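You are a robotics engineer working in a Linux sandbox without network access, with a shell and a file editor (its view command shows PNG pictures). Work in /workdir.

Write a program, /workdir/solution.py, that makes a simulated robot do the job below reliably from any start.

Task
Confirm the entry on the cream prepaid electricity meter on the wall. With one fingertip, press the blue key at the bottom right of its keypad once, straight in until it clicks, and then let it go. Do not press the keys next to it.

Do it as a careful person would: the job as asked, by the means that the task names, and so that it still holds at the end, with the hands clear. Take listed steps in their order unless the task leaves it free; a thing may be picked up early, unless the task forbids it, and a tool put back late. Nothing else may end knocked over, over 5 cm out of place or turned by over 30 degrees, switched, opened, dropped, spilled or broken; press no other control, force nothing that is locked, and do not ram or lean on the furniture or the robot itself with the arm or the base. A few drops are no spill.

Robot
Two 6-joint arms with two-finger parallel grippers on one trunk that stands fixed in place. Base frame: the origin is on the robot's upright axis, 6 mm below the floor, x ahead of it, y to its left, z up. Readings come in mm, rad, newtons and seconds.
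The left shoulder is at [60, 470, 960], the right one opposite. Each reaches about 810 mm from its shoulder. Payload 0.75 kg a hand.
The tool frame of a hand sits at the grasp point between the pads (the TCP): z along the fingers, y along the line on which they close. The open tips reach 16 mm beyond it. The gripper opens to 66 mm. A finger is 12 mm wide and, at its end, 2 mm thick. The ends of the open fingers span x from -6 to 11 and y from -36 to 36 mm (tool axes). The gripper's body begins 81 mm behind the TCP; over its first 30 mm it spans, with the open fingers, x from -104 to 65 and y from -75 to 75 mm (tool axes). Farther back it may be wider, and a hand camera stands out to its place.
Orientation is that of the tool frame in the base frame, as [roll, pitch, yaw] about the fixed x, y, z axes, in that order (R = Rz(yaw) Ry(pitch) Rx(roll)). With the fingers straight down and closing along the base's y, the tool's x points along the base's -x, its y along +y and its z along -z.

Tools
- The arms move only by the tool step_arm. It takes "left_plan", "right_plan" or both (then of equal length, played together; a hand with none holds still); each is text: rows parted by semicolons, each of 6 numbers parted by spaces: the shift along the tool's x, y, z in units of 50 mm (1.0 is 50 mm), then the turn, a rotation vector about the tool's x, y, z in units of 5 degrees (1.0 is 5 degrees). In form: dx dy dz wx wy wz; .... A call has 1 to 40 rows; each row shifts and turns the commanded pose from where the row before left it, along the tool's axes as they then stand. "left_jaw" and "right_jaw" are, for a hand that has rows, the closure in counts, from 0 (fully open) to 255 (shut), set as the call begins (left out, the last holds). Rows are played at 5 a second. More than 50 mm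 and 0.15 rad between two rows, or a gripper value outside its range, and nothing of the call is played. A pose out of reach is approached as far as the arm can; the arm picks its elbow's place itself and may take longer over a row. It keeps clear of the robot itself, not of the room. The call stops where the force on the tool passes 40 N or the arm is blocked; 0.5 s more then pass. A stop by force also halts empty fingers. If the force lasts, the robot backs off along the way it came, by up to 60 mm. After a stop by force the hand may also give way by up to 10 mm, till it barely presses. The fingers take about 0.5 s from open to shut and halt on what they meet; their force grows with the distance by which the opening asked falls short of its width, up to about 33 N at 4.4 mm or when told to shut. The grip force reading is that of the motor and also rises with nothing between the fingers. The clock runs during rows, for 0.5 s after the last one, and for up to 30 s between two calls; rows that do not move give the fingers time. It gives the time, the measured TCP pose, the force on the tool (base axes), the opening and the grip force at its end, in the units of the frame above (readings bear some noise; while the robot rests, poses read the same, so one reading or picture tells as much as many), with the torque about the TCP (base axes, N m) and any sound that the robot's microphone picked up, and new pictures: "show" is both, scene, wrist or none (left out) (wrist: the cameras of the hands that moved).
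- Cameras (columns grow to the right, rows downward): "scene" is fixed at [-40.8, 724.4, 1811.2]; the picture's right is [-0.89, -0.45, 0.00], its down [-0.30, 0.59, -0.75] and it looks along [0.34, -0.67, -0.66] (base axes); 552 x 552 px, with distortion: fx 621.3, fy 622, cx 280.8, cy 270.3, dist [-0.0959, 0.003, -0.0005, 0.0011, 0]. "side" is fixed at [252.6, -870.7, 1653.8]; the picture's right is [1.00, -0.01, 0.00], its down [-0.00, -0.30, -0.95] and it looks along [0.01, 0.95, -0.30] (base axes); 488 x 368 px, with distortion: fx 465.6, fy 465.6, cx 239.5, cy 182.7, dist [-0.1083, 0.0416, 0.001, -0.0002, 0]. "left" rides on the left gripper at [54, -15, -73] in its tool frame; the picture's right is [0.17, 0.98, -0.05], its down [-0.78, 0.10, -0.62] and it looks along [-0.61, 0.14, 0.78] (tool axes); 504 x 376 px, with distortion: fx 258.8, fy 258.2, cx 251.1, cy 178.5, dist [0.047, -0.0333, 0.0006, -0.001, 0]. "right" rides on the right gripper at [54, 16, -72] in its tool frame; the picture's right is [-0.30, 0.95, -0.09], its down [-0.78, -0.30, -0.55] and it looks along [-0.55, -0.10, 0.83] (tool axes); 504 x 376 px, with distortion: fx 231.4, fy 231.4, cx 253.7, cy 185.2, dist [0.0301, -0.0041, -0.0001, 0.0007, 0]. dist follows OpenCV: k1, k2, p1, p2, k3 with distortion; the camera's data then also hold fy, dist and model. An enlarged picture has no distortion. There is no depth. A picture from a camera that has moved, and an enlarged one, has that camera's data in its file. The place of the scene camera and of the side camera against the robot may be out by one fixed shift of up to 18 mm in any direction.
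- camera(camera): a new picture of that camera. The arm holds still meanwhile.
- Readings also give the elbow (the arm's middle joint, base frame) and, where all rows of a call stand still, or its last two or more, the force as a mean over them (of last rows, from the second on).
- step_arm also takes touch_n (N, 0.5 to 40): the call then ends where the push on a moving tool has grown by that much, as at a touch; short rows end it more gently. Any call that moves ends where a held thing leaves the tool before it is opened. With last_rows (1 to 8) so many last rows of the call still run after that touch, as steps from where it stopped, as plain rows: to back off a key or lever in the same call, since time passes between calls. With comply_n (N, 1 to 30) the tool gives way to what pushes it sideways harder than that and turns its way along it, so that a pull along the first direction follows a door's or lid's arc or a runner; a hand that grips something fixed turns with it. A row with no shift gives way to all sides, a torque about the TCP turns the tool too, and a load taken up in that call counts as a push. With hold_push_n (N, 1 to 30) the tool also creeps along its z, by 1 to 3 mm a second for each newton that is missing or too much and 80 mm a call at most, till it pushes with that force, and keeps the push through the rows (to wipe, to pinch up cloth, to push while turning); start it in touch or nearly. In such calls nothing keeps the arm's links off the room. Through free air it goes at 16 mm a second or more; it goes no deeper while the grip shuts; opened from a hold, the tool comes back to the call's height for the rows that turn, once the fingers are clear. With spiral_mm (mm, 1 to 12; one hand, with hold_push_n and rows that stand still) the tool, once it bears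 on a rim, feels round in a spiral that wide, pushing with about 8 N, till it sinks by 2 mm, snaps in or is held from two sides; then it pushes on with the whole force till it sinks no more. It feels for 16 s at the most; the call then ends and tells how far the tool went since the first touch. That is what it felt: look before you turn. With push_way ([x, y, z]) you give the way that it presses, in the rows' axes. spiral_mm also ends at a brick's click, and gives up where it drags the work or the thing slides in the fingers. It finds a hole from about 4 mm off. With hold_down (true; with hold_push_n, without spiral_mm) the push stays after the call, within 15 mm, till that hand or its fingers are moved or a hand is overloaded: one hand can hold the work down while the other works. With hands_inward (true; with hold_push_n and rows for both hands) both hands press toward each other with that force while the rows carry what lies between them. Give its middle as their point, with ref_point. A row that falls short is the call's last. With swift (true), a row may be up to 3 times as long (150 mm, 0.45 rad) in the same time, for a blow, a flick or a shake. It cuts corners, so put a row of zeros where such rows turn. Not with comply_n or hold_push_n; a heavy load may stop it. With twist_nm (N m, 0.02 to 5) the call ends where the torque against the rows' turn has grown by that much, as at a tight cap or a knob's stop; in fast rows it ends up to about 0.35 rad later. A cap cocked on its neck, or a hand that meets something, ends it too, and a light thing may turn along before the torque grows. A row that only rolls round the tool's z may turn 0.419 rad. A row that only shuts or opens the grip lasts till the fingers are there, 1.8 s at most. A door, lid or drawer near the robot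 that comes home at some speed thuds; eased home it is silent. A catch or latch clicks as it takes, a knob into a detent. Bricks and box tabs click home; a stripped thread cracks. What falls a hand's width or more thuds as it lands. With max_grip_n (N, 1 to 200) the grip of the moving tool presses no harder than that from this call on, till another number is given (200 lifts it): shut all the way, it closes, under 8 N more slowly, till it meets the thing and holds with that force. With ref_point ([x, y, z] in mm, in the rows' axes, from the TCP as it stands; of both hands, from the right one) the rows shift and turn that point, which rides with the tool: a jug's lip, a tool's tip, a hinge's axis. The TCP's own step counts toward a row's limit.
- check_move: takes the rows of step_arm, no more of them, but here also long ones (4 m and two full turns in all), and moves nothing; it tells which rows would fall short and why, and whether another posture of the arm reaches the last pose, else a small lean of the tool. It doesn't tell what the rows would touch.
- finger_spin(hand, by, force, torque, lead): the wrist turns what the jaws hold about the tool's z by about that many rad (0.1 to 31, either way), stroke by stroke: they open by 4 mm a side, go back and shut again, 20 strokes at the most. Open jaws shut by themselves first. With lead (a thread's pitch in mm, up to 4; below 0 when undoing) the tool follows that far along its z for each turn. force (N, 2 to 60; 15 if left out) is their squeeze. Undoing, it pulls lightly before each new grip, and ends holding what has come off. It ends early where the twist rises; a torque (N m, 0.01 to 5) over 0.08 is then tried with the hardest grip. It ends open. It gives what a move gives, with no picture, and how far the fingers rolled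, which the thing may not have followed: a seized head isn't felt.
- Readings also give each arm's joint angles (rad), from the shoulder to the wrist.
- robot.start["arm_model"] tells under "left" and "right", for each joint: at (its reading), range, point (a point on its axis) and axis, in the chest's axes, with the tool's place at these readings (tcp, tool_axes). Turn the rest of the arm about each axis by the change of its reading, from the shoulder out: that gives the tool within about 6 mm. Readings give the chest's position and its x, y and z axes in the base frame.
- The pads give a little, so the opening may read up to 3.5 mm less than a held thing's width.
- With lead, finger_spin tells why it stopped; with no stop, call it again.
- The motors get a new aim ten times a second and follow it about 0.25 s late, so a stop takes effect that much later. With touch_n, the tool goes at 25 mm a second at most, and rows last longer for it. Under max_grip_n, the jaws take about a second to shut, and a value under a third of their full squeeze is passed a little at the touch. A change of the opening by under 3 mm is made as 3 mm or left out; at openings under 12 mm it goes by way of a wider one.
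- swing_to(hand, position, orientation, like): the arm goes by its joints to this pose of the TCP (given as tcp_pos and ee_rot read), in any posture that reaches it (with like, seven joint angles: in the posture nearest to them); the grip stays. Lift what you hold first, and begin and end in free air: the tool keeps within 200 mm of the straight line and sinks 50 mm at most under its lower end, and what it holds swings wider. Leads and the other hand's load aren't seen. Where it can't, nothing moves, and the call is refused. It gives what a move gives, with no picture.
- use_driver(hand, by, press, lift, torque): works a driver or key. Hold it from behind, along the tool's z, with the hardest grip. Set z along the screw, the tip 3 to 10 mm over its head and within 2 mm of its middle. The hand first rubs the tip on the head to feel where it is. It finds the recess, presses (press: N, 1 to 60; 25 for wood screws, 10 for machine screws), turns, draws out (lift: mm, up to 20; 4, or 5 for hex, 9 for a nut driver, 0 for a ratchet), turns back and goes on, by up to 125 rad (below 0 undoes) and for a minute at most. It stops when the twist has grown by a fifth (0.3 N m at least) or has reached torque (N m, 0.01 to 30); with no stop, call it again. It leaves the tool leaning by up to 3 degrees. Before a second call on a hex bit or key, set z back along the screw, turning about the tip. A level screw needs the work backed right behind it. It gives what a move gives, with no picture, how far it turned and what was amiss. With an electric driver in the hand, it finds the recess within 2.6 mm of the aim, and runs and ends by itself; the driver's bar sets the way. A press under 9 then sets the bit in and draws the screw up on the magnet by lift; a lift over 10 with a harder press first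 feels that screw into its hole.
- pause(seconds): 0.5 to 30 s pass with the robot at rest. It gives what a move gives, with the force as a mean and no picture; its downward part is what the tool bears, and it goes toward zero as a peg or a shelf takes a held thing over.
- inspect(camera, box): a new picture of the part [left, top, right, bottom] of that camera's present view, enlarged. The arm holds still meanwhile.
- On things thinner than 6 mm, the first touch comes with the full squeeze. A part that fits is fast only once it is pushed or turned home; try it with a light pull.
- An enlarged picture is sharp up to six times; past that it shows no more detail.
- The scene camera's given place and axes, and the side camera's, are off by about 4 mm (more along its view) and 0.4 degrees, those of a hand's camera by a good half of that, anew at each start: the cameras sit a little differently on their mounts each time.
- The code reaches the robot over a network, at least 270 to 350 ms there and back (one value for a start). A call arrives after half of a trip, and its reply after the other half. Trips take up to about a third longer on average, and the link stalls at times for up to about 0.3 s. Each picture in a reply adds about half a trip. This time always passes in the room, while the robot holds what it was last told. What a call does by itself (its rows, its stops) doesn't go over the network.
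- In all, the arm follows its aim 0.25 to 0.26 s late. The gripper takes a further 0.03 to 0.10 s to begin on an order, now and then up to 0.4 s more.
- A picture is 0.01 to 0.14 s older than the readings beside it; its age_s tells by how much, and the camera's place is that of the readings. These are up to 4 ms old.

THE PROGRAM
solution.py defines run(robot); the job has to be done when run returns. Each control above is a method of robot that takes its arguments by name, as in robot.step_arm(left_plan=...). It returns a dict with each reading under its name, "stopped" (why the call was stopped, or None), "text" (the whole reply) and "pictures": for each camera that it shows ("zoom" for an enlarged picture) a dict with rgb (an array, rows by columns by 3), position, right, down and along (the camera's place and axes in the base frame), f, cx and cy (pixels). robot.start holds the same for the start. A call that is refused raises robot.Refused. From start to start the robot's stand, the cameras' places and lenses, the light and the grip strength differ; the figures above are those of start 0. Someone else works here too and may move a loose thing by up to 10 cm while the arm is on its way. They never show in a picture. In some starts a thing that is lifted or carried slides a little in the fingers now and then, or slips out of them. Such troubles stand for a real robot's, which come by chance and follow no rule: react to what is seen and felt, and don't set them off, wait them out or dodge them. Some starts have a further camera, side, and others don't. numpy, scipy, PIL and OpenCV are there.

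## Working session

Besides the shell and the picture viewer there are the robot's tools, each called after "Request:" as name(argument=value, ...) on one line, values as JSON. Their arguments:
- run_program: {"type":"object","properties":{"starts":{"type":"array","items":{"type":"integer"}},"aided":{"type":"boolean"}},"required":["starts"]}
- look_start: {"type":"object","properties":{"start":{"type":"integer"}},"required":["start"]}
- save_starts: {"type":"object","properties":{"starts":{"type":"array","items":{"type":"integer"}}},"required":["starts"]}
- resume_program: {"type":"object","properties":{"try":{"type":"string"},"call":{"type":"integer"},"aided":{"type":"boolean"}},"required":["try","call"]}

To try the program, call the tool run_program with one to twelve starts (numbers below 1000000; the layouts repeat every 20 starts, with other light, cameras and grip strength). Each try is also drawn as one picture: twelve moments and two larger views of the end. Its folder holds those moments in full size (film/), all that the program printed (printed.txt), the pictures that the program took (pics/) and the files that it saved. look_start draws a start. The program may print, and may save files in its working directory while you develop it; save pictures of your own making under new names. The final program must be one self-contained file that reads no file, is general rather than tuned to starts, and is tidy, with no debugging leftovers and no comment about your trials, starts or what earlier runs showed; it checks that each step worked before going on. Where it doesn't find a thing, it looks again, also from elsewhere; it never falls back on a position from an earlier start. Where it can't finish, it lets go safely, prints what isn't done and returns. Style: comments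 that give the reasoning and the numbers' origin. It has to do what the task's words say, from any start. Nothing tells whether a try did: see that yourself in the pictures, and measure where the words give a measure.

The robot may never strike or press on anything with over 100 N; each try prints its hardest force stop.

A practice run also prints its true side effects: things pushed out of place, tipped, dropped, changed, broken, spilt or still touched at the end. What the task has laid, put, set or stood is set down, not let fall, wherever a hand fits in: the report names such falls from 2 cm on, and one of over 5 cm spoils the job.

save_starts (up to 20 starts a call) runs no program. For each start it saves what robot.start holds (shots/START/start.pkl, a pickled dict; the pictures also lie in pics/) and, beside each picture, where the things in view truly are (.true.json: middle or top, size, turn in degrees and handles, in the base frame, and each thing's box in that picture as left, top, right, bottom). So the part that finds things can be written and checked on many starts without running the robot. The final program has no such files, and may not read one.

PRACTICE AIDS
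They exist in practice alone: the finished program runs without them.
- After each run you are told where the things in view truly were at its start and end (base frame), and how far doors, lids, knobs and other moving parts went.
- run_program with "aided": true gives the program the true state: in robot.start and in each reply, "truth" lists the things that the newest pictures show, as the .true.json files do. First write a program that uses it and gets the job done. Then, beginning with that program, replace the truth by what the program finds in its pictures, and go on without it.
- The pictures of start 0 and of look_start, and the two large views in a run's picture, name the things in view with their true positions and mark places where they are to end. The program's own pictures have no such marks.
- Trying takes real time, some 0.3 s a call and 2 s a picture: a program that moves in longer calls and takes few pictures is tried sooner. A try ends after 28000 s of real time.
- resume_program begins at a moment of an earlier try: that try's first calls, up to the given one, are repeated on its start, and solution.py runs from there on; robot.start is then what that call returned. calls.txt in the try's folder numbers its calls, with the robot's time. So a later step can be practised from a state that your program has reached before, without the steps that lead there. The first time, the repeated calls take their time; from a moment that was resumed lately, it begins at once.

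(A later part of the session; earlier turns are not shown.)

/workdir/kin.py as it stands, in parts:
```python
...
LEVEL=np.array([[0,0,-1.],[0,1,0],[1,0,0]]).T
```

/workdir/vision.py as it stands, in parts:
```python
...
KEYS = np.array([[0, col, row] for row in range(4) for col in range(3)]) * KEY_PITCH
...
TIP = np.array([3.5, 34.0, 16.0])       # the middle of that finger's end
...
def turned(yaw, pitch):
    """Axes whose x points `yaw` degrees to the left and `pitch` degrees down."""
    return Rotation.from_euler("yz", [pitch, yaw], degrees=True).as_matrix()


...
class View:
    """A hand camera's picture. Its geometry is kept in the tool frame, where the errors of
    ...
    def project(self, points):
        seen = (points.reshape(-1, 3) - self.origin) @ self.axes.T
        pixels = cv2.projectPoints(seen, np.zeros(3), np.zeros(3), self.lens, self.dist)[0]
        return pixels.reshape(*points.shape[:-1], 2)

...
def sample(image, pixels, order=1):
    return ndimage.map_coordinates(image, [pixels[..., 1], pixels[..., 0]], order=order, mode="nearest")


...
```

Request:
run_program(starts=[0,7], aided=true)

```text
start 0: the program ran to its end; ended at 55 s after 29 calls; force stops 0; side effects: none; picture: runs/004_start0/film.png
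truly, at the start (base frame, mm): meter key enter middle [454.0, 69.0, 1232.0], slid to -0.0 (shut 0.0, open 3.0); meter key 0 middle [452.0, 97.0, 1232.0], slid to -0.0 (shut 0.0, open 3.0); meter key 9 middle [454.0, 69.0, 1260.0], slid to -0.0 (shut 0.0, open 3.0); room light switch middle [555.0, -449.0, 1129.0], turned to 16.0 degrees (shut 0.0, open 16.0); store light switch middle [557.0, -479.0, 1129.0], turned to 16.0 degrees (shut 0.0, open 16.0); sink light switch middle [553.0, -419.0, 1129.0], turned to 16.0 degrees (shut 0.0, open 16.0); geyser switch middle [510.0, -264.0, 1126.0], turned to 0.0 degrees (shut 0.0, open 16.0); breaker board cover middle [466.0, -265.0, 1353.0], turned to 0.0 degrees (shut 0.0, open 110.0); geyser thermostat dial middle [497.0, -208.0, 1130.0], turned to 60.0 degrees (shut 0.0, open 180.0); rice dispenser knob middle [630.0, 464.0, 1126.0], turned to 0.0 degrees (shut 0.0, open 180.0); meter key back middle [450.0, 125.0, 1232.0], slid to -0.0 (shut 0.0, open 3.0); meter key 7 middle [450.0, 125.0, 1260.0], slid to -0.0 (shut 0.0, open 3.0); meter key 4 middle [450.0, 125.0, 1288.0], slid to -0.0 (shut 0.0, open 3.0); meter key 1 middle [450.0, 125.0, 1316.0], slid to -0.0 (shut 0.0, open 3.0); meter key 8 middle [452.0, 97.0, 1260.0], slid to -0.0 (shut 0.0, open 3.0); meter key 5 middle [452.0, 97.0, 1288.0], slid to -0.0 (shut 0.0, open 3.0)
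truly, at the end (base frame, mm): meter key enter middle [454.0, 69.0, 1232.0], slid to -0.0 (shut 0.0, open 3.0); meter key 0 middle [452.0, 97.0, 1232.0], slid to -0.0 (shut 0.0, open 3.0); meter key 9 middle [454.0, 69.0, 1260.0], slid to -0.0 (shut 0.0, open 3.0); meter supply lever middle [451.0, 27.0, 1256.0], turned to 50.0 degrees (shut 0.0, open 50.0); meter key 8 middle [452.0, 97.0, 1260.0], slid to -0.0 (shut 0.0, open 3.0); meter key 6 middle [454.0, 69.0, 1288.0], slid to -0.0 (shut 0.0, open 3.0); meter key back middle [450.0, 125.0, 1232.0], slid to -0.0 (shut 0.0, open 3.0); meter key 5 middle [452.0, 97.0, 1288.0], slid to -0.0 (shut 0.0, open 3.0); meter key 7 middle [450.0, 125.0, 1260.0], slid to -0.0 (shut 0.0, open 3.0); meter key 3 middle [454.0, 69.0, 1316.0], slid to -0.0 (shut 0.0, open 3.0); meter key 4 middle [450.0, 125.0, 1288.0], slid to -0.0 (shut 0.0, open 3.0); meter key 2 middle [452.0, 97.0, 1316.0], slid to -0.0 (shut 0.0, open 3.0); meter key 1 middle [450.0, 125.0, 1316.0], slid to -0.0 (shut 0.0, open 3.0); room light switch middle [555.0, -449.0, 1129.0], turned to 16.0 degrees (shut 0.0, open 16.0); store light switch middle [557.0, -479.0, 1129.0], turned to 16.0 degrees (shut 0.0, open 16.0); sink light switch middle [553.0, -419.0, 1129.0], turned to 16.0 degrees (shut 0.0, open 16.0)
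truly, parts that move: meter key enter slides from 0 (shut) to 3 (open) mm: -0 at the start, -0 to 3 on the way, -0 at the end; meter key 0 slides from 0 (shut) to 3 (open) mm: -0 at the start, -0 to -0 on the way, -0 at the end; meter key 9 slides from 0 (shut) to 3 (open) mm: -0 at the start, -0 to -0 on the way, -0 at the end; room light switch turns from 0 (shut) to 16 (open) degrees: 16 at the start, 16 to 16 on the way, 16 at the end; store light switch turns from 0 (shut) to 16 (open) degrees: 16 at the start, 16 to 16 on the way, 16 at the end; sink light switch turns from 0 (shut) to 16 (open) degrees: 16 at the start, 16 to 16 on the way, 16 at the end; geyser switch turns from 0 (shut) to 16 (open) degrees: 0 at the start, 0 to 0 on the way, 0 at the end; breaker board cover turns from 0 (shut) to 110 (open) degrees: 0 at the start, 0 to 0 on the way, 0 at the end
bout the tool's z of": [4.538, -1.396], 'chest position': [-0.0, 0.3, 960.0], 'chest axes': [[1.0, 0.0, 0.0001], [0.0, 1.0, -0.0001], [-0.0001, 0.0001, 1.0]], 'heard': 'click'}
cmd [ 440.7   36.3 1232.7] err [-4.7 -2.5 -4. ] lag [-11.   0. -13.   4.  -8.  -4.] F [-14.1  21.2  -8.1] [0.03, 0.02, 0.55] None []
     tip [ 2.67 -1.85 -0.41] [3, 6, 9, 10] [-0.    1.88  2.94]
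cmd [ 441.7   36.4 1232.7] err [-5.5 -2.7 -3.9] lag [-12.   3. -14.   1.  -7.  -4.] F [-16.4  23.2  -9.5] [0.0, -0.06, 0.62] None []
     tip [ 3.01 -1.8  -0.32] [3, 6, 9, 10] [-0.06  1.88  2.84]
cmd [ 442.6   36.4 1232.7] err [-6.4 -2.7 -3.8] lag [-14.   3. -15.   1. -11.  -3.] F [-17.5  23.   -9.4] [-0.01, -0.07, 0.83] None []
     tip [ 2.47 -2.15 -0.56] [3, 6, 9, 10] [0.1  1.68 2.82]
cmd [ 439.7   36.3 1232.7] err [-3.5 -2.6 -3.8] lag [-8. -1. -8. -1. -5. -1.] F [-11.9  16.   -5.6] [-0.02, 0.14, 0.17] None []
     tip [ 3.4  -1.67  0.14] [3, 6, 9, 10] [0.   1.98 2.76]
cmd [ 436.7   36.2 1232.7] err [-0.6 -2.6 -3.8] lag [-3. -6. -0. -2. -0.  3.] F [-5.6  7.1 -0.4] [-0.06, 0.19, -0.08] None []
     tip [ 2.97 -1.99 -0.07] [3, 6, 9, 10] [0.08 1.81 2.65]
cmd [ 433.7   36.  1232.7] err [ 0.4 -3.4 -5. ] lag [ -1. -10.  -1.   5.   2.   2.] F [ 2.9 -8.1  6.9] [0.03, 0.08, -0.16] None []
     tip [ 0.82 -2.99 -1.25] [3, 6, 9] [0.08 2.   2.65]
cmd [ 430.7   35.9 1232.7] err [ 1.9 -3.9 -6.5] lag [  2. -13.  -1.   4.   7.  -1.] F [ 4.8 -8.8  6.2] [0.01, -0.01, -0.41] None []
     tip [-0.69 -3.8  -2.84] [3, 6, 9] [0.09 2.02 2.65]
cmd [ 427.7   35.8 1232.7] err [ 2.2 -4.9 -7.7] lag [  2. -16.   1.   3.   8.   3.] F [  5.8 -10.2   5.7] [-0.01, -0.03, -0.4] None []
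     tip [-2.94 -4.03 -3.55] [3, 6, 10] [-0.09  2.11  3.11]
cmd [ 424.7   35.7 1232.7] err [  2.4  -6.2 -10.5] lag [  1. -22.   2.   1.   6.   1.] F [  6.  -12.    5.6] [-0.01, 0.13, -0.37] None []
     tip [-6.88 -5.9  -6.66] [3, 6, 9, 10] [0.12 1.65 3.01]
cmd [ 421.7   35.5 1232.7] err [  2.8  -7.  -12.2] lag [  1. -25.   3.   0.   6.   3.] F [  6.9 -13.5   5.7] [-0.03, 0.11, -0.36] None []
     tip [-8.33 -6.23 -7.59] [3, 6, 9, 10] [0.01 2.02 3.  ]
cmd [ 418.7   35.4 1232.7] err [  3.5  -7.7 -13.9] lag [  2. -29.   4.   0.   6.   3.] F [  7.5 -15.6   5.4] [-0.03, 0.15, -0.41] None []
     tip [-10.65  -6.88  -9.29] [] [0.01 2.02 3.  ]
cmd [ 358.7   32.9 1232.7] err [  3.9 -11.9 -21.2] lag [  3. -44.   1.   2.   8.   1.] F [  6.8 -22.4   4.5] [-0.04, 0.16, -0.39] None []
     tip [-71.93  -9.26 -16.12] [0, 1, 2, 3, 6, 9] [0.54 1.91 3.28]

start 7: the program crashed; ended at 7 s after 2 calls; force stops 0; side effects: none; picture: runs/004_start7/film.png
truly, at the start (base frame, mm): meter key enter middle [499.0, -3.0, 1223.0], slid to -0.0 (shut 0.0, open 3.0); meter key 0 middle [501.0, 25.0, 1223.0], slid to -0.0 (shut 0.0, open 3.0); meter key 9 middle [499.0, -3.0, 1251.0], slid to -0.0 (shut 0.0, open 3.0); sink light switch middle [533.0, -500.0, 1120.0], turned to 16.0 degrees (shut 0.0, open 16.0); room light switch middle [531.0, -530.0, 1120.0], turned to 16.0 degrees (shut 0.0, open 16.0); store light switch middle [529.0, -560.0, 1120.0], turned to 16.0 degrees (shut 0.0, open 16.0); geyser switch middle [511.0, -341.0, 1117.0], turned to 0.0 degrees (shut 0.0, open 16.0); geyser thermostat dial middle [505.0, -283.0, 1122.0], turned to 60.0 degrees (shut 0.0, open 180.0); breaker board cover middle [467.0, -336.0, 1345.0], turned to 0.0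 degrees (shut 0.0, open 110.0); rice dispenser knob middle [726.0, 365.0, 1117.0], turned to 0.0 degrees (shut 0.0, open 180.0); 25 unit token slip middle [382.0, -411.0, 720.0], its own corners [[340.0, -367.0, 719.0], [325.0, -435.0, 719.0], [423.0, -456.0, 719.0], [438.0, -388.0, 719.0]], 100% lying open
truly, at the end (base frame, mm): meter key enter middle [499.0, -3.0, 1223.0], slid to -0.0 (shut 0.0, open 3.0); meter key 0 middle [501.0, 25.0, 1223.0], slid to -0.0 (shut 0.0, open 3.0); meter key 9 middle [499.0, -3.0, 1251.0], slid to -0.0 (shut 0.0, open 3.0); meter supply lever middle [491.0, -45.0, 1247.0], turned to 50.0 degrees (shut 0.0, open 50.0); meter key 6 middle [499.0, -3.0, 1279.0], slid to -0.0 (shut 0.0, open 3.0); meter key 3 middle [499.0, -3.0, 1307.0], slid to -0.0 (shut 0.0, open 3.0); meter key 8 middle [501.0, 25.0, 1251.0], slid to -0.0 (shut 0.0, open 3.0); meter key 5 middle [501.0, 25.0, 1279.0], slid to -0.0 (shut 0.0, open 3.0); meter key 2 middle [501.0, 25.0, 1307.0], slid to -0.0 (shut 0.0, open 3.0); meter key 7 middle [502.0, 53.0, 1251.0], slid to -0.0 (shut 0.0, open 3.0); meter key 4 middle [502.0, 53.0, 1279.0], slid to -0.0 (shut 0.0, open 3.0); meter key back middle [502.0, 53.0, 1223.0], slid to -0.0 (shut 0.0, open 3.0); meter key 1 middle [502.0, 53.0, 1307.0], slid to -0.0 (shut 0.0, open 3.0); breaker board cover middle [467.0, -336.0, 1345.0], turned to 0.0 degrees (shut 0.0, open 110.0); geyser thermostat dial middle [505.0, -283.0, 1122.0], turned to 60.0 degrees (shut 0.0, open 180.0); geyser switch middle [511.0, -341.0, 1117.0], turned to 0.0 degrees (shut 0.0, open 16.0)
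truly, parts that move: meter key enter slides from 0 (shut) to 3 (open) mm: -0 at the start, -0 to -0 on the way, -0 at the end; meter key 0 slides from 0 (shut) to 3 (open) mm: -0 at the start, -0 to -0 on the way, -0 at the end; meter key 9 slides from 0 (shut) to 3 (open) mm: -0 at the start, -0 to -0 on the way, -0 at the end; sink light switch turns from 0 (shut) to 16 (open) degrees: 16 at the start, 16 to 16 on the way, 16 at the end; room light switch turns from 0 (shut) to 16 (open) degrees: 16 at the start, 16 to 16 on the way, 16 at the end; store light switch turns from 0 (shut) to 16 (open) degrees: 16 at the start, 16 to 16 on the way, 16 at the end; geyser switch turns from 0 (shut) to 16 (open) degrees: 0 at the start, 0 to 0 on the way, 0 at the end; geyser thermostat dial turns from 0 (shut) to 180 (open) degrees: 60 at the start, 60 to 60 on the way, 60 at the end
cmd [ 270. -350. 1200.] err [-0.5  0.6 -0.1] lag [-29.  -2.   3.  40.  -6. -36.] F [ 4.9  0.8 10. ] [-0.15, 0.42, 0.06] None []
cmd [ 280. -100. 1260.] err [-2.2  1.2 -5. ] lag [ -6.  -1. -13.   0.  -1.   3.] F [  0.4 -12.4 -10.4] [0.13, 0.03, 0.41] None []
None
Traceback (most recent call last):
  File "solution.py", line 297, in run
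    pad=find_keypad(View(r,h,me))
                    ~~~~^^^^^^^^
  File "solution.py", line 43, in __init__
    self.origin = self.tool.T @ (pic["position"] - self.tcp) - mount_error
                  ~~~~~~~~~~~~~~~~~~~~~~~~~~~~~~~~~~~~~~~~~~~^~~~~~~~~~~~~
TypeError: unsupported operand type(s) for -: 'float' and 'NoneType'
```

```bash
cd /workdir; for s in 0 7; do cat runs/004_start$s/printed.txt | sed 's/  */ /g; s/\. / /g; s/None//' | tr '\n' '@' | sed 's/@ tip/ tip/g' | tr '@' '\n'; done
```

```text
cmd [ 270 350 1200.] err [ 1.3 -0.8 -0.6] lag [-16 -9 6 24 -6 -16.] F [ 6.6 -1.2 10 ] [0.15, 0.42, -0.01]  []
cmd [ 280 100 1260.] err [-2 -0.1 -3.9] lag [ -8 1 -16 10 -4 -3.] F [ 0.3 13 -10 ] [-0.14, 0.08, -0.37]  []
[ 2.04 1.5 -0.94]
cmd [ 337 44.5 1222.3] err [-3.1 -1.6 -5 ] lag [ -7 3 -19 1 4 0.] F [-2.7 16.8 -5.7] [-0.01, 0.19, -0.25]  []
cmd [ 367.5 33.7 1224.3] err [-3.2 -0.7 -3.4] lag [ -7 3 -17 7 -3 -4.] F [-5.9 17.9 -6.4] [0.01, -0.13, 0.36]  [] tip [-69.07 2.58 -7.37] [0, 1, 2, 3, 6, 7, 9, 10] [0.35 1.99 3.31]
cmd [ 406.5 35.8 1231.7] err [-2.1 -1.4 -3.8] lag [ -5 1 -15 8 -1 -4.] F [-8.1 18.8 -7.4] [0.01, -0.13, 0.41]  [] tip [-29.27 0.92 -0.75] [0, 1, 2, 3, 6, 9, 10] [0.32 1.7 3.29]
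cmd [ 420.8 35.4 1232.4] err [-2.1 -1 -3.5] lag [ -5 1 -14 7 -3 -2.] F [-8.4 18.8 -7.6] [0.02, -0.14, 0.36]  [] tip [-14.89 -0.07 -0.33] [2, 3, 6, 9, 10] [0.12 1.91 3.1 ]
cmd [ 429.7 35.9 1232.7] err [-2.5 -2.3 -4.1] lag [ -6 -2 -11 6 -3 -2.] F [-9 19 -8.1] [0.03, -0.12, 0.39]  [] tip [-6.36 -1.95 -0.43] [2, 3, 6, 9, 10] [0.16 1.85 3.13]
cmd [ 430.7 35.9 1232.7] err [-2 -1.7 -4.2] lag [ -5 -0 -14 7 -1 -3.] F [-9.3 18.9 -7.8] [0.01, -0.12, 0.37]  [] tip [-5.01 -1.41 -0.9 ] [2, 3, 6, 10] [0.03 1.91 3.26]
cmd [ 431.7 36 1232.7] err [-2.2 -2.7 -3.6] lag [-6 -4 -6 5 -3 0.] F [-9.5 19.4 -7.5] [0.04, -0.15, 0.42]  [] tip [-4.13 -2.24 -0.14] [2, 3, 6, 10] [0.08 1.92 3.28]
cmd [ 432.7 36 1232.7] err [-1.9 -2 -3.6] lag [ -5 -1 -10 5 -1 -1.] F [-9.2 18.2 -6.5] [0.04, -0.1, 0.3]  [] tip [-2.88 -1.85 -0.19] [2, 3, 6, 9] [0.22 1.78 3.22]
cmd [ 433.7 36 1232.7] err [-2.4 -1.8 -3.5] lag [ -6 0 -12 6 -2 -1.] F [-7.7 14.8 -5 ] [0.04, -0.08, 0.38]  [] tip [-2.09 -1.45 -0.16] [2, 3, 6, 9, 10] [-0.01 1.95 3.24]
cmd [ 434.7 36.1 1232.7] err [-2.1 -2.2 -4.2] lag [ -6 -3 -10 6 -4 -2.] F [-8.7 17.8 -7.2] [0.02, -0.11, 0.36]  [] tip [-1 -1.76 -0.97] [2, 3, 6, 10] [-0.07 2.02 3.31]
cmd [ 435.7 36.1 1232.7] err [-3 -2.2 -4.2] lag [ -7 -2 -11 6 -5 -3.] F [-9.6 18.8 -7.8] [0.02, -0.11, 0.4]  [] tip [-0.92 -1.78 -0.91] [2, 3, 6, 10] [0.01 1.92 3.31]
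cmd [ 436.7 36.2 1232.7] err [-3.6 -2.5 -4.3] lag [ -8 1 -16 6 -2 -3.] F [-10.7 19.1 -7.6] [0.02, -0.07, 0.49]  [] tip [-0.46 -2.25 -0.86] [2, 3, 6, 9, 10] [0.01 1.88 3.32]
cmd [ 437.7 36.2 1232.7] err [-3.8 -2.2 -4.3] lag [ -8 2 -17 6 -3 -4.] F [-11.5 19.1 -7.9] [0.0, -0.11, 0.53]  [] tip [-0.01 -1.66 -1.09] [2, 3, 6, 9, 10] [0.07 1.82 3.36]
cmd [ 438.7 36.2 1232.7] err [-4.5 -2.2 -4.2] lag [-10 3 -17 5 -5 -5.] F [-12.1 19.6 -8.3] [0.0, -0.1, 0.5]  [] tip [ 0.39 -1.66 -1.01] [2, 3, 6, 9, 10] [0.02 1.92 3.24]
cmd [ 439.7 36.3 1232.7] err [-3.8 -2.4 -3.9] lag [ -9 0 -12 4 -5 -4.] F [-13.4 20.7 -8.7] [0.04, -0.07, 0.55]  ['heard: click'] tip [ 2.93 -1.72 -0.18] [3, 6, 9, 10] [-0.09 1.97 3.02]
{'stopped': , 'time_s': 34.8, 'left_tcp_pos': [435.9, 33.9, 1228.8], 'left_ee_rot': [1.791, 1.562, 1.759], 'left_contact_force': [-13.3, 20.5, -8.8], 'left_mean force': [-13.4, 20.7, -8.71], 'left_ft_torque': [0.04, -0.07, 0.55], 'left_grip_width': 66.0, 'left_grasp_force': 0.0, 'left_joint angles': [1.182, 0.372, 0.0, 1.161, -1.55, 1.15, 1.518], 'left_elbow': [122.0, 318.0, 1218.1], 'right_tcp_pos': [300.2, -470.0, 1157.2], 'right_ee_rot': [-3.141, -0.009, -3.14], 'right_contact_force': [0.5, -1.4, 1.4], 'right_mean force': [1.07, -0.87, 1.72], 'right_ft_torque': [0.06, -0.06, 0.05], 'right_grip_width': 66.0, 'right_grasp_force': 0.0, 'right_joint angles': [0.0, -0.335, 0.0, 1.588, 0.0, 1.901, -0.002], 'right_elbow': [17.2, -470.0, 1263.0], "left joints allow a turn about the tool's z of": [4.538, -1.396], 'chest position': [-0.0, 0.3, 960.0], 'chest axes': [[1.0, 0.0, 0.0001], [0.0, 1.0, -0.0001], [-0.0001, 0.0001, 1.0]], 'heard': 'click'}
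cmd [ 440.7 36.3 1232.7] err [-4.7 -2.5 -4 ] lag [-11 0 -13 4 -8 -4.] F [-14.1 21.2 -8.1] [0.03, 0.02, 0.55]  [] tip [ 2.67 -1.85 -0.41] [3, 6, 9, 10] [-0 1.88 2.94]
cmd [ 441.7 36.4 1232.7] err [-5.5 -2.7 -3.9] lag [-12 3 -14 1 -7 -4.] F [-16.4 23.2 -9.5] [0.0, -0.06, 0.62]  [] tip [ 3.01 -1.8 -0.32] [3, 6, 9, 10] [-0.06 1.88 2.84]
cmd [ 442.6 36.4 1232.7] err [-6.4 -2.7 -3.8] lag [-14 3 -15 1 -11 -3.] F [-17.5 23 -9.4] [-0.01, -0.07, 0.83]  [] tip [ 2.47 -2.15 -0.56] [3, 6, 9, 10] [0.1 1.68 2.82]
cmd [ 439.7 36.3 1232.7] err [-3.5 -2.6 -3.8] lag [-8 -1 -8 -1 -5 -1.] F [-11.9 16 -5.6] [-0.02, 0.14, 0.17]  [] tip [ 3.4 -1.67 0.14] [3, 6, 9, 10] [0 1.98 2.76]
cmd [ 436.7 36.2 1232.7] err [-0.6 -2.6 -3.8] lag [-3 -6 -0 -2 -0 3.] F [-5.6 7.1 -0.4] [-0.06, 0.19, -0.08]  [] tip [ 2.97 -1.99 -0.07] [3, 6, 9, 10] [0.08 1.81 2.65]
cmd [ 433.7 36 1232.7] err [ 0.4 -3.4 -5 ] lag [ -1 -10 -1 5 2 2.] F [ 2.9 -8.1 6.9] [0.03, 0.08, -0.16]  [] tip [ 0.82 -2.99 -1.25] [3, 6, 9] [0.08 2 2.65]
cmd [ 430.7 35.9 1232.7] err [ 1.9 -3.9 -6.5] lag [ 2 -13 -1 4 7 -1.] F [ 4.8 -8.8 6.2] [0.01, -0.01, -0.41]  [] tip [-0.69 -3.8 -2.84] [3, 6, 9] [0.09 2.02 2.65]
cmd [ 427.7 35.8 1232.7] err [ 2.2 -4.9 -7.7] lag [ 2 -16 1 3 8 3.] F [ 5.8 -10.2 5.7] [-0.01, -0.03, -0.4]  [] tip [-2.94 -4.03 -3.55] [3, 6, 10] [-0.09 2.11 3.11]
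cmd [ 424.7 35.7 1232.7] err [ 2.4 -6.2 -10.5] lag [ 1 -22 2 1 6 1.] F [ 6 -12 5.6] [-0.01, 0.13, -0.37]  [] tip [-6.88 -5.9 -6.66] [3, 6, 9, 10] [0.12 1.65 3.01]
cmd [ 421.7 35.5 1232.7] err [ 2.8 -7 -12.2] lag [ 1 -25 3 0 6 3.] F [ 6.9 -13.5 5.7] [-0.03, 0.11, -0.36]  [] tip [-8.33 -6.23 -7.59] [3, 6, 9, 10] [0.01 2.02 3 ]
cmd [ 418.7 35.4 1232.7] err [ 3.5 -7.7 -13.9] lag [ 2 -29 4 0 6 3.] F [ 7.5 -15.6 5.4] [-0.03, 0.15, -0.41]  [] tip [-10.65 -6.88 -9.29] [] [0.01 2.02 3 ]
cmd [ 358.7 32.9 1232.7] err [ 3.9 -11.9 -21.2] lag [ 3 -44 1 2 8 1.] F [ 6.8 -22.4 4.5] [-0.04, 0.16, -0.39]  [] tip [-71.93 -9.26 -16.12] [0, 1, 2, 3, 6, 9] [0.54 1.91 3.28]
cmd [ 270 -350 1200.] err [-0.5 0.6 -0.1] lag [-29 -2 3 40 -6 -36.] F [ 4.9 0.8 10 ] [-0.15, 0.42, 0.06]  []
cmd [ 280 -100 1260.] err [-2.2 1.2 -5 ] lag [ -6 -1 -13 0 -1 3.] F [ 0.4 -12.4 -10.4] [0.13, 0.03, 0.41]  []

Traceback (most recent call last):
 File "solution.py", line 297, in run
 pad=find_keypad(View(r,h,me))
 ~~~~^^^^^^^^
 File "solution.py", line 43, in __init__
 self.origin = self.tool.T 
TypeError: unsupported operand type(s) for -: 'float' and 'Type'
```

```bash
cd /workdir; cat > reach.py <<'E'
import json,pickle
from vision import *
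from kin import LEVEL
np.set_printoptions(precision=1,suppress=True,linewidth=200)
S=[]
for i in range(20):
    s=pickle.load(open(f'shots/{i}/start.pkl','rb'));T={}
    for c in s['pictures']:
        for o in json.load(open(f'shots/{i}/pics/000_{c}.true.json'))['things']: T[o['name']]=o
    k=np.array(T['meter key enter']['handles'][0]);a=T['meter key enter']['axis'];W=turned(np.degrees(np.arctan2(a[1],a[0])),0);S.append((s,k,W))
    def d(sg,y,p):
        R=W@turned(y,p)@LEVEL
        return np.linalg.norm(k-R@TIP-200*R[:,2]-[60,470*sg,960])
    o=[]
    for lim in (550,560,570):
        o.append(min((round(float(np.hypot(y,p))),'L' if sg>0 else 'R',y,p) for sg in(1,-1) for y in range(-3,-25,-1) for p in range(0,-25,-1) if d(sg,y,p)<=lim))
    print(i,k,round(d(1,-3,0)),round(d(-1,-3,0)),o)
# search views
V=[View(s,'left') for s,k,W in S]
res=[]
for x in (260,290):
 for y in (60,90,120,150):
  for z in (1230,1260,1290,1320):
   for yaw in (-10,-20,-30):
    for p in (0,10,20,30):
        R=turned(yaw,p)@LEVEL;m=[]
        for v,(s,k,W) in zip(V,S):
            if not hasattr(v,'dt'): v.dt=cv2.distanceTransform(v.free,cv2.DIST_L2,3)
            m.append(sample(v.dt,v.project((KEYS@W.T+k-[x,y,z])@R)).min())
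        res.append((round(float(min(m))),round(float(np.mean(m))),x,y,z,yaw,p))
for r in sorted(res)[::-1][:12]: print(r)
E
python3 reach.py
```

```text
0 [ 451.   69. 1232.] 549 597 [(3, 'L', -3, -1), (3, 'L', -3, -1), (3, 'L', -3, -1)]
1 [ 451.   -2. 1225.] 572 564 [(9, 'L', -9, -3), (4, 'R', -3, -3), (3, 'R', -3, -1)]
2 [ 491.   23. 1233.] 589 583 [(14, 'L', -14, -3), (11, 'L', -11, -3), (8, 'L', -8, -2)]
3 [ 449.   27. 1222.] 559 574 [(5, 'L', -5, -2), (3, 'L', -3, -1), (3, 'L', -3, -1)]
4 [ 482.  -24. 1231.] 609 554 [(4, 'R', -3, -3), (3, 'R', -3, -1), (3, 'R', -3, -1)]
5 [ 450.  -27. 1233.] 598 545 [(3, 'R', -3, -1), (3, 'R', -3, -1), (3, 'R', -3, -1)]
6 [ 497.  -33. 1232.] 614 560 [(7, 'R', -3, -6), (3, 'R', -3, -1), (3, 'R', -3, -1)]
7 [ 497.   -3. 1223.] 593 573 [(16, 'L', -16, -4), (9, 'R', -3, -9), (4, 'R', -3, -3)]
8 [ 530.  -17. 1217.] 633 557 [(5, 'R', -3, -4), (3, 'R', -3, -1), (3, 'R', -3, -1)]
9 [ 463.   46. 1223.] 547 596 [(3, 'L', -3, -1), (3, 'L', -3, -1), (3, 'L', -3, -1)]
10 [ 540.   11. 1224.] 594 607 [(17, 'L', -16, -7), (13, 'L', -12, -6), (10, 'L', -10, -3)]
11 [ 450.   80. 1222.] 542 594 [(3, 'L', -3, -1), (3, 'L', -3, -1), (3, 'L', -3, -1)]
12 [ 482.   27. 1226.] 565 593 [(7, 'L', -7, -2), (4, 'L', -4, -2), (3, 'L', -3, -1)]
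13 [ 434.   66. 1227.] 533 597 [(3, 'L', -3, -1), (3, 'L', -3, -1), (3, 'L', -3, -1)]
14 [ 528.   -1. 1231.] 629 572 [(16, 'R', -3, -16), (9, 'R', -3, -9), (3, 'R', -3, -1)]
15 [ 481.  -52. 1218.] 621 531 [(3, 'R', -3, -1), (3, 'R', -3, -1), (3, 'R', -3, -1)]
16 [ 454.  -26. 1221.] 601 535 [(3, 'R', -3, -1), (3, 'R', -3, -1), (3, 'R', -3, -1)]
17 [ 501.  -25. 1232.] 615 563 [(9, 'R', -3, -9), (4, 'R', -3, -3), (3, 'R', -3, -1)]
18 [ 473.    0. 1232.] 590 567 [(11, 'R', -3, -11), (6, 'R', -3, -5), (3, 'R', -3, -1)]
19 [ 468.  -27. 1230.] 606 546 [(3, 'R', -3, -1), (3, 'R', -3, -1), (3, 'R', -3, -1)]
(12, 32, 260, 150, 1320, -30, 20)
(11, 32, 260, 150, 1230, -30, 0)
(10, 32, 260, 150, 1260, -30, 10)
(9, 26, 290, 150, 1230, -30, 0)
(8, 34, 260, 150, 1230, -30, 10)
(8, 30, 260, 90, 1320, -20, 20)
(7, 35, 260, 120, 1320, -30, 20)
(7, 33, 260, 150, 1290, -30, 20)
(7, 31, 260, 60, 1320, -20, 20)
(7, 29, 260, 60, 1290, -20, 10)
(7, 25, 260, 60, 1320, -10, 20)
(6, 33, 260, 150, 1320, -30, 30)
```

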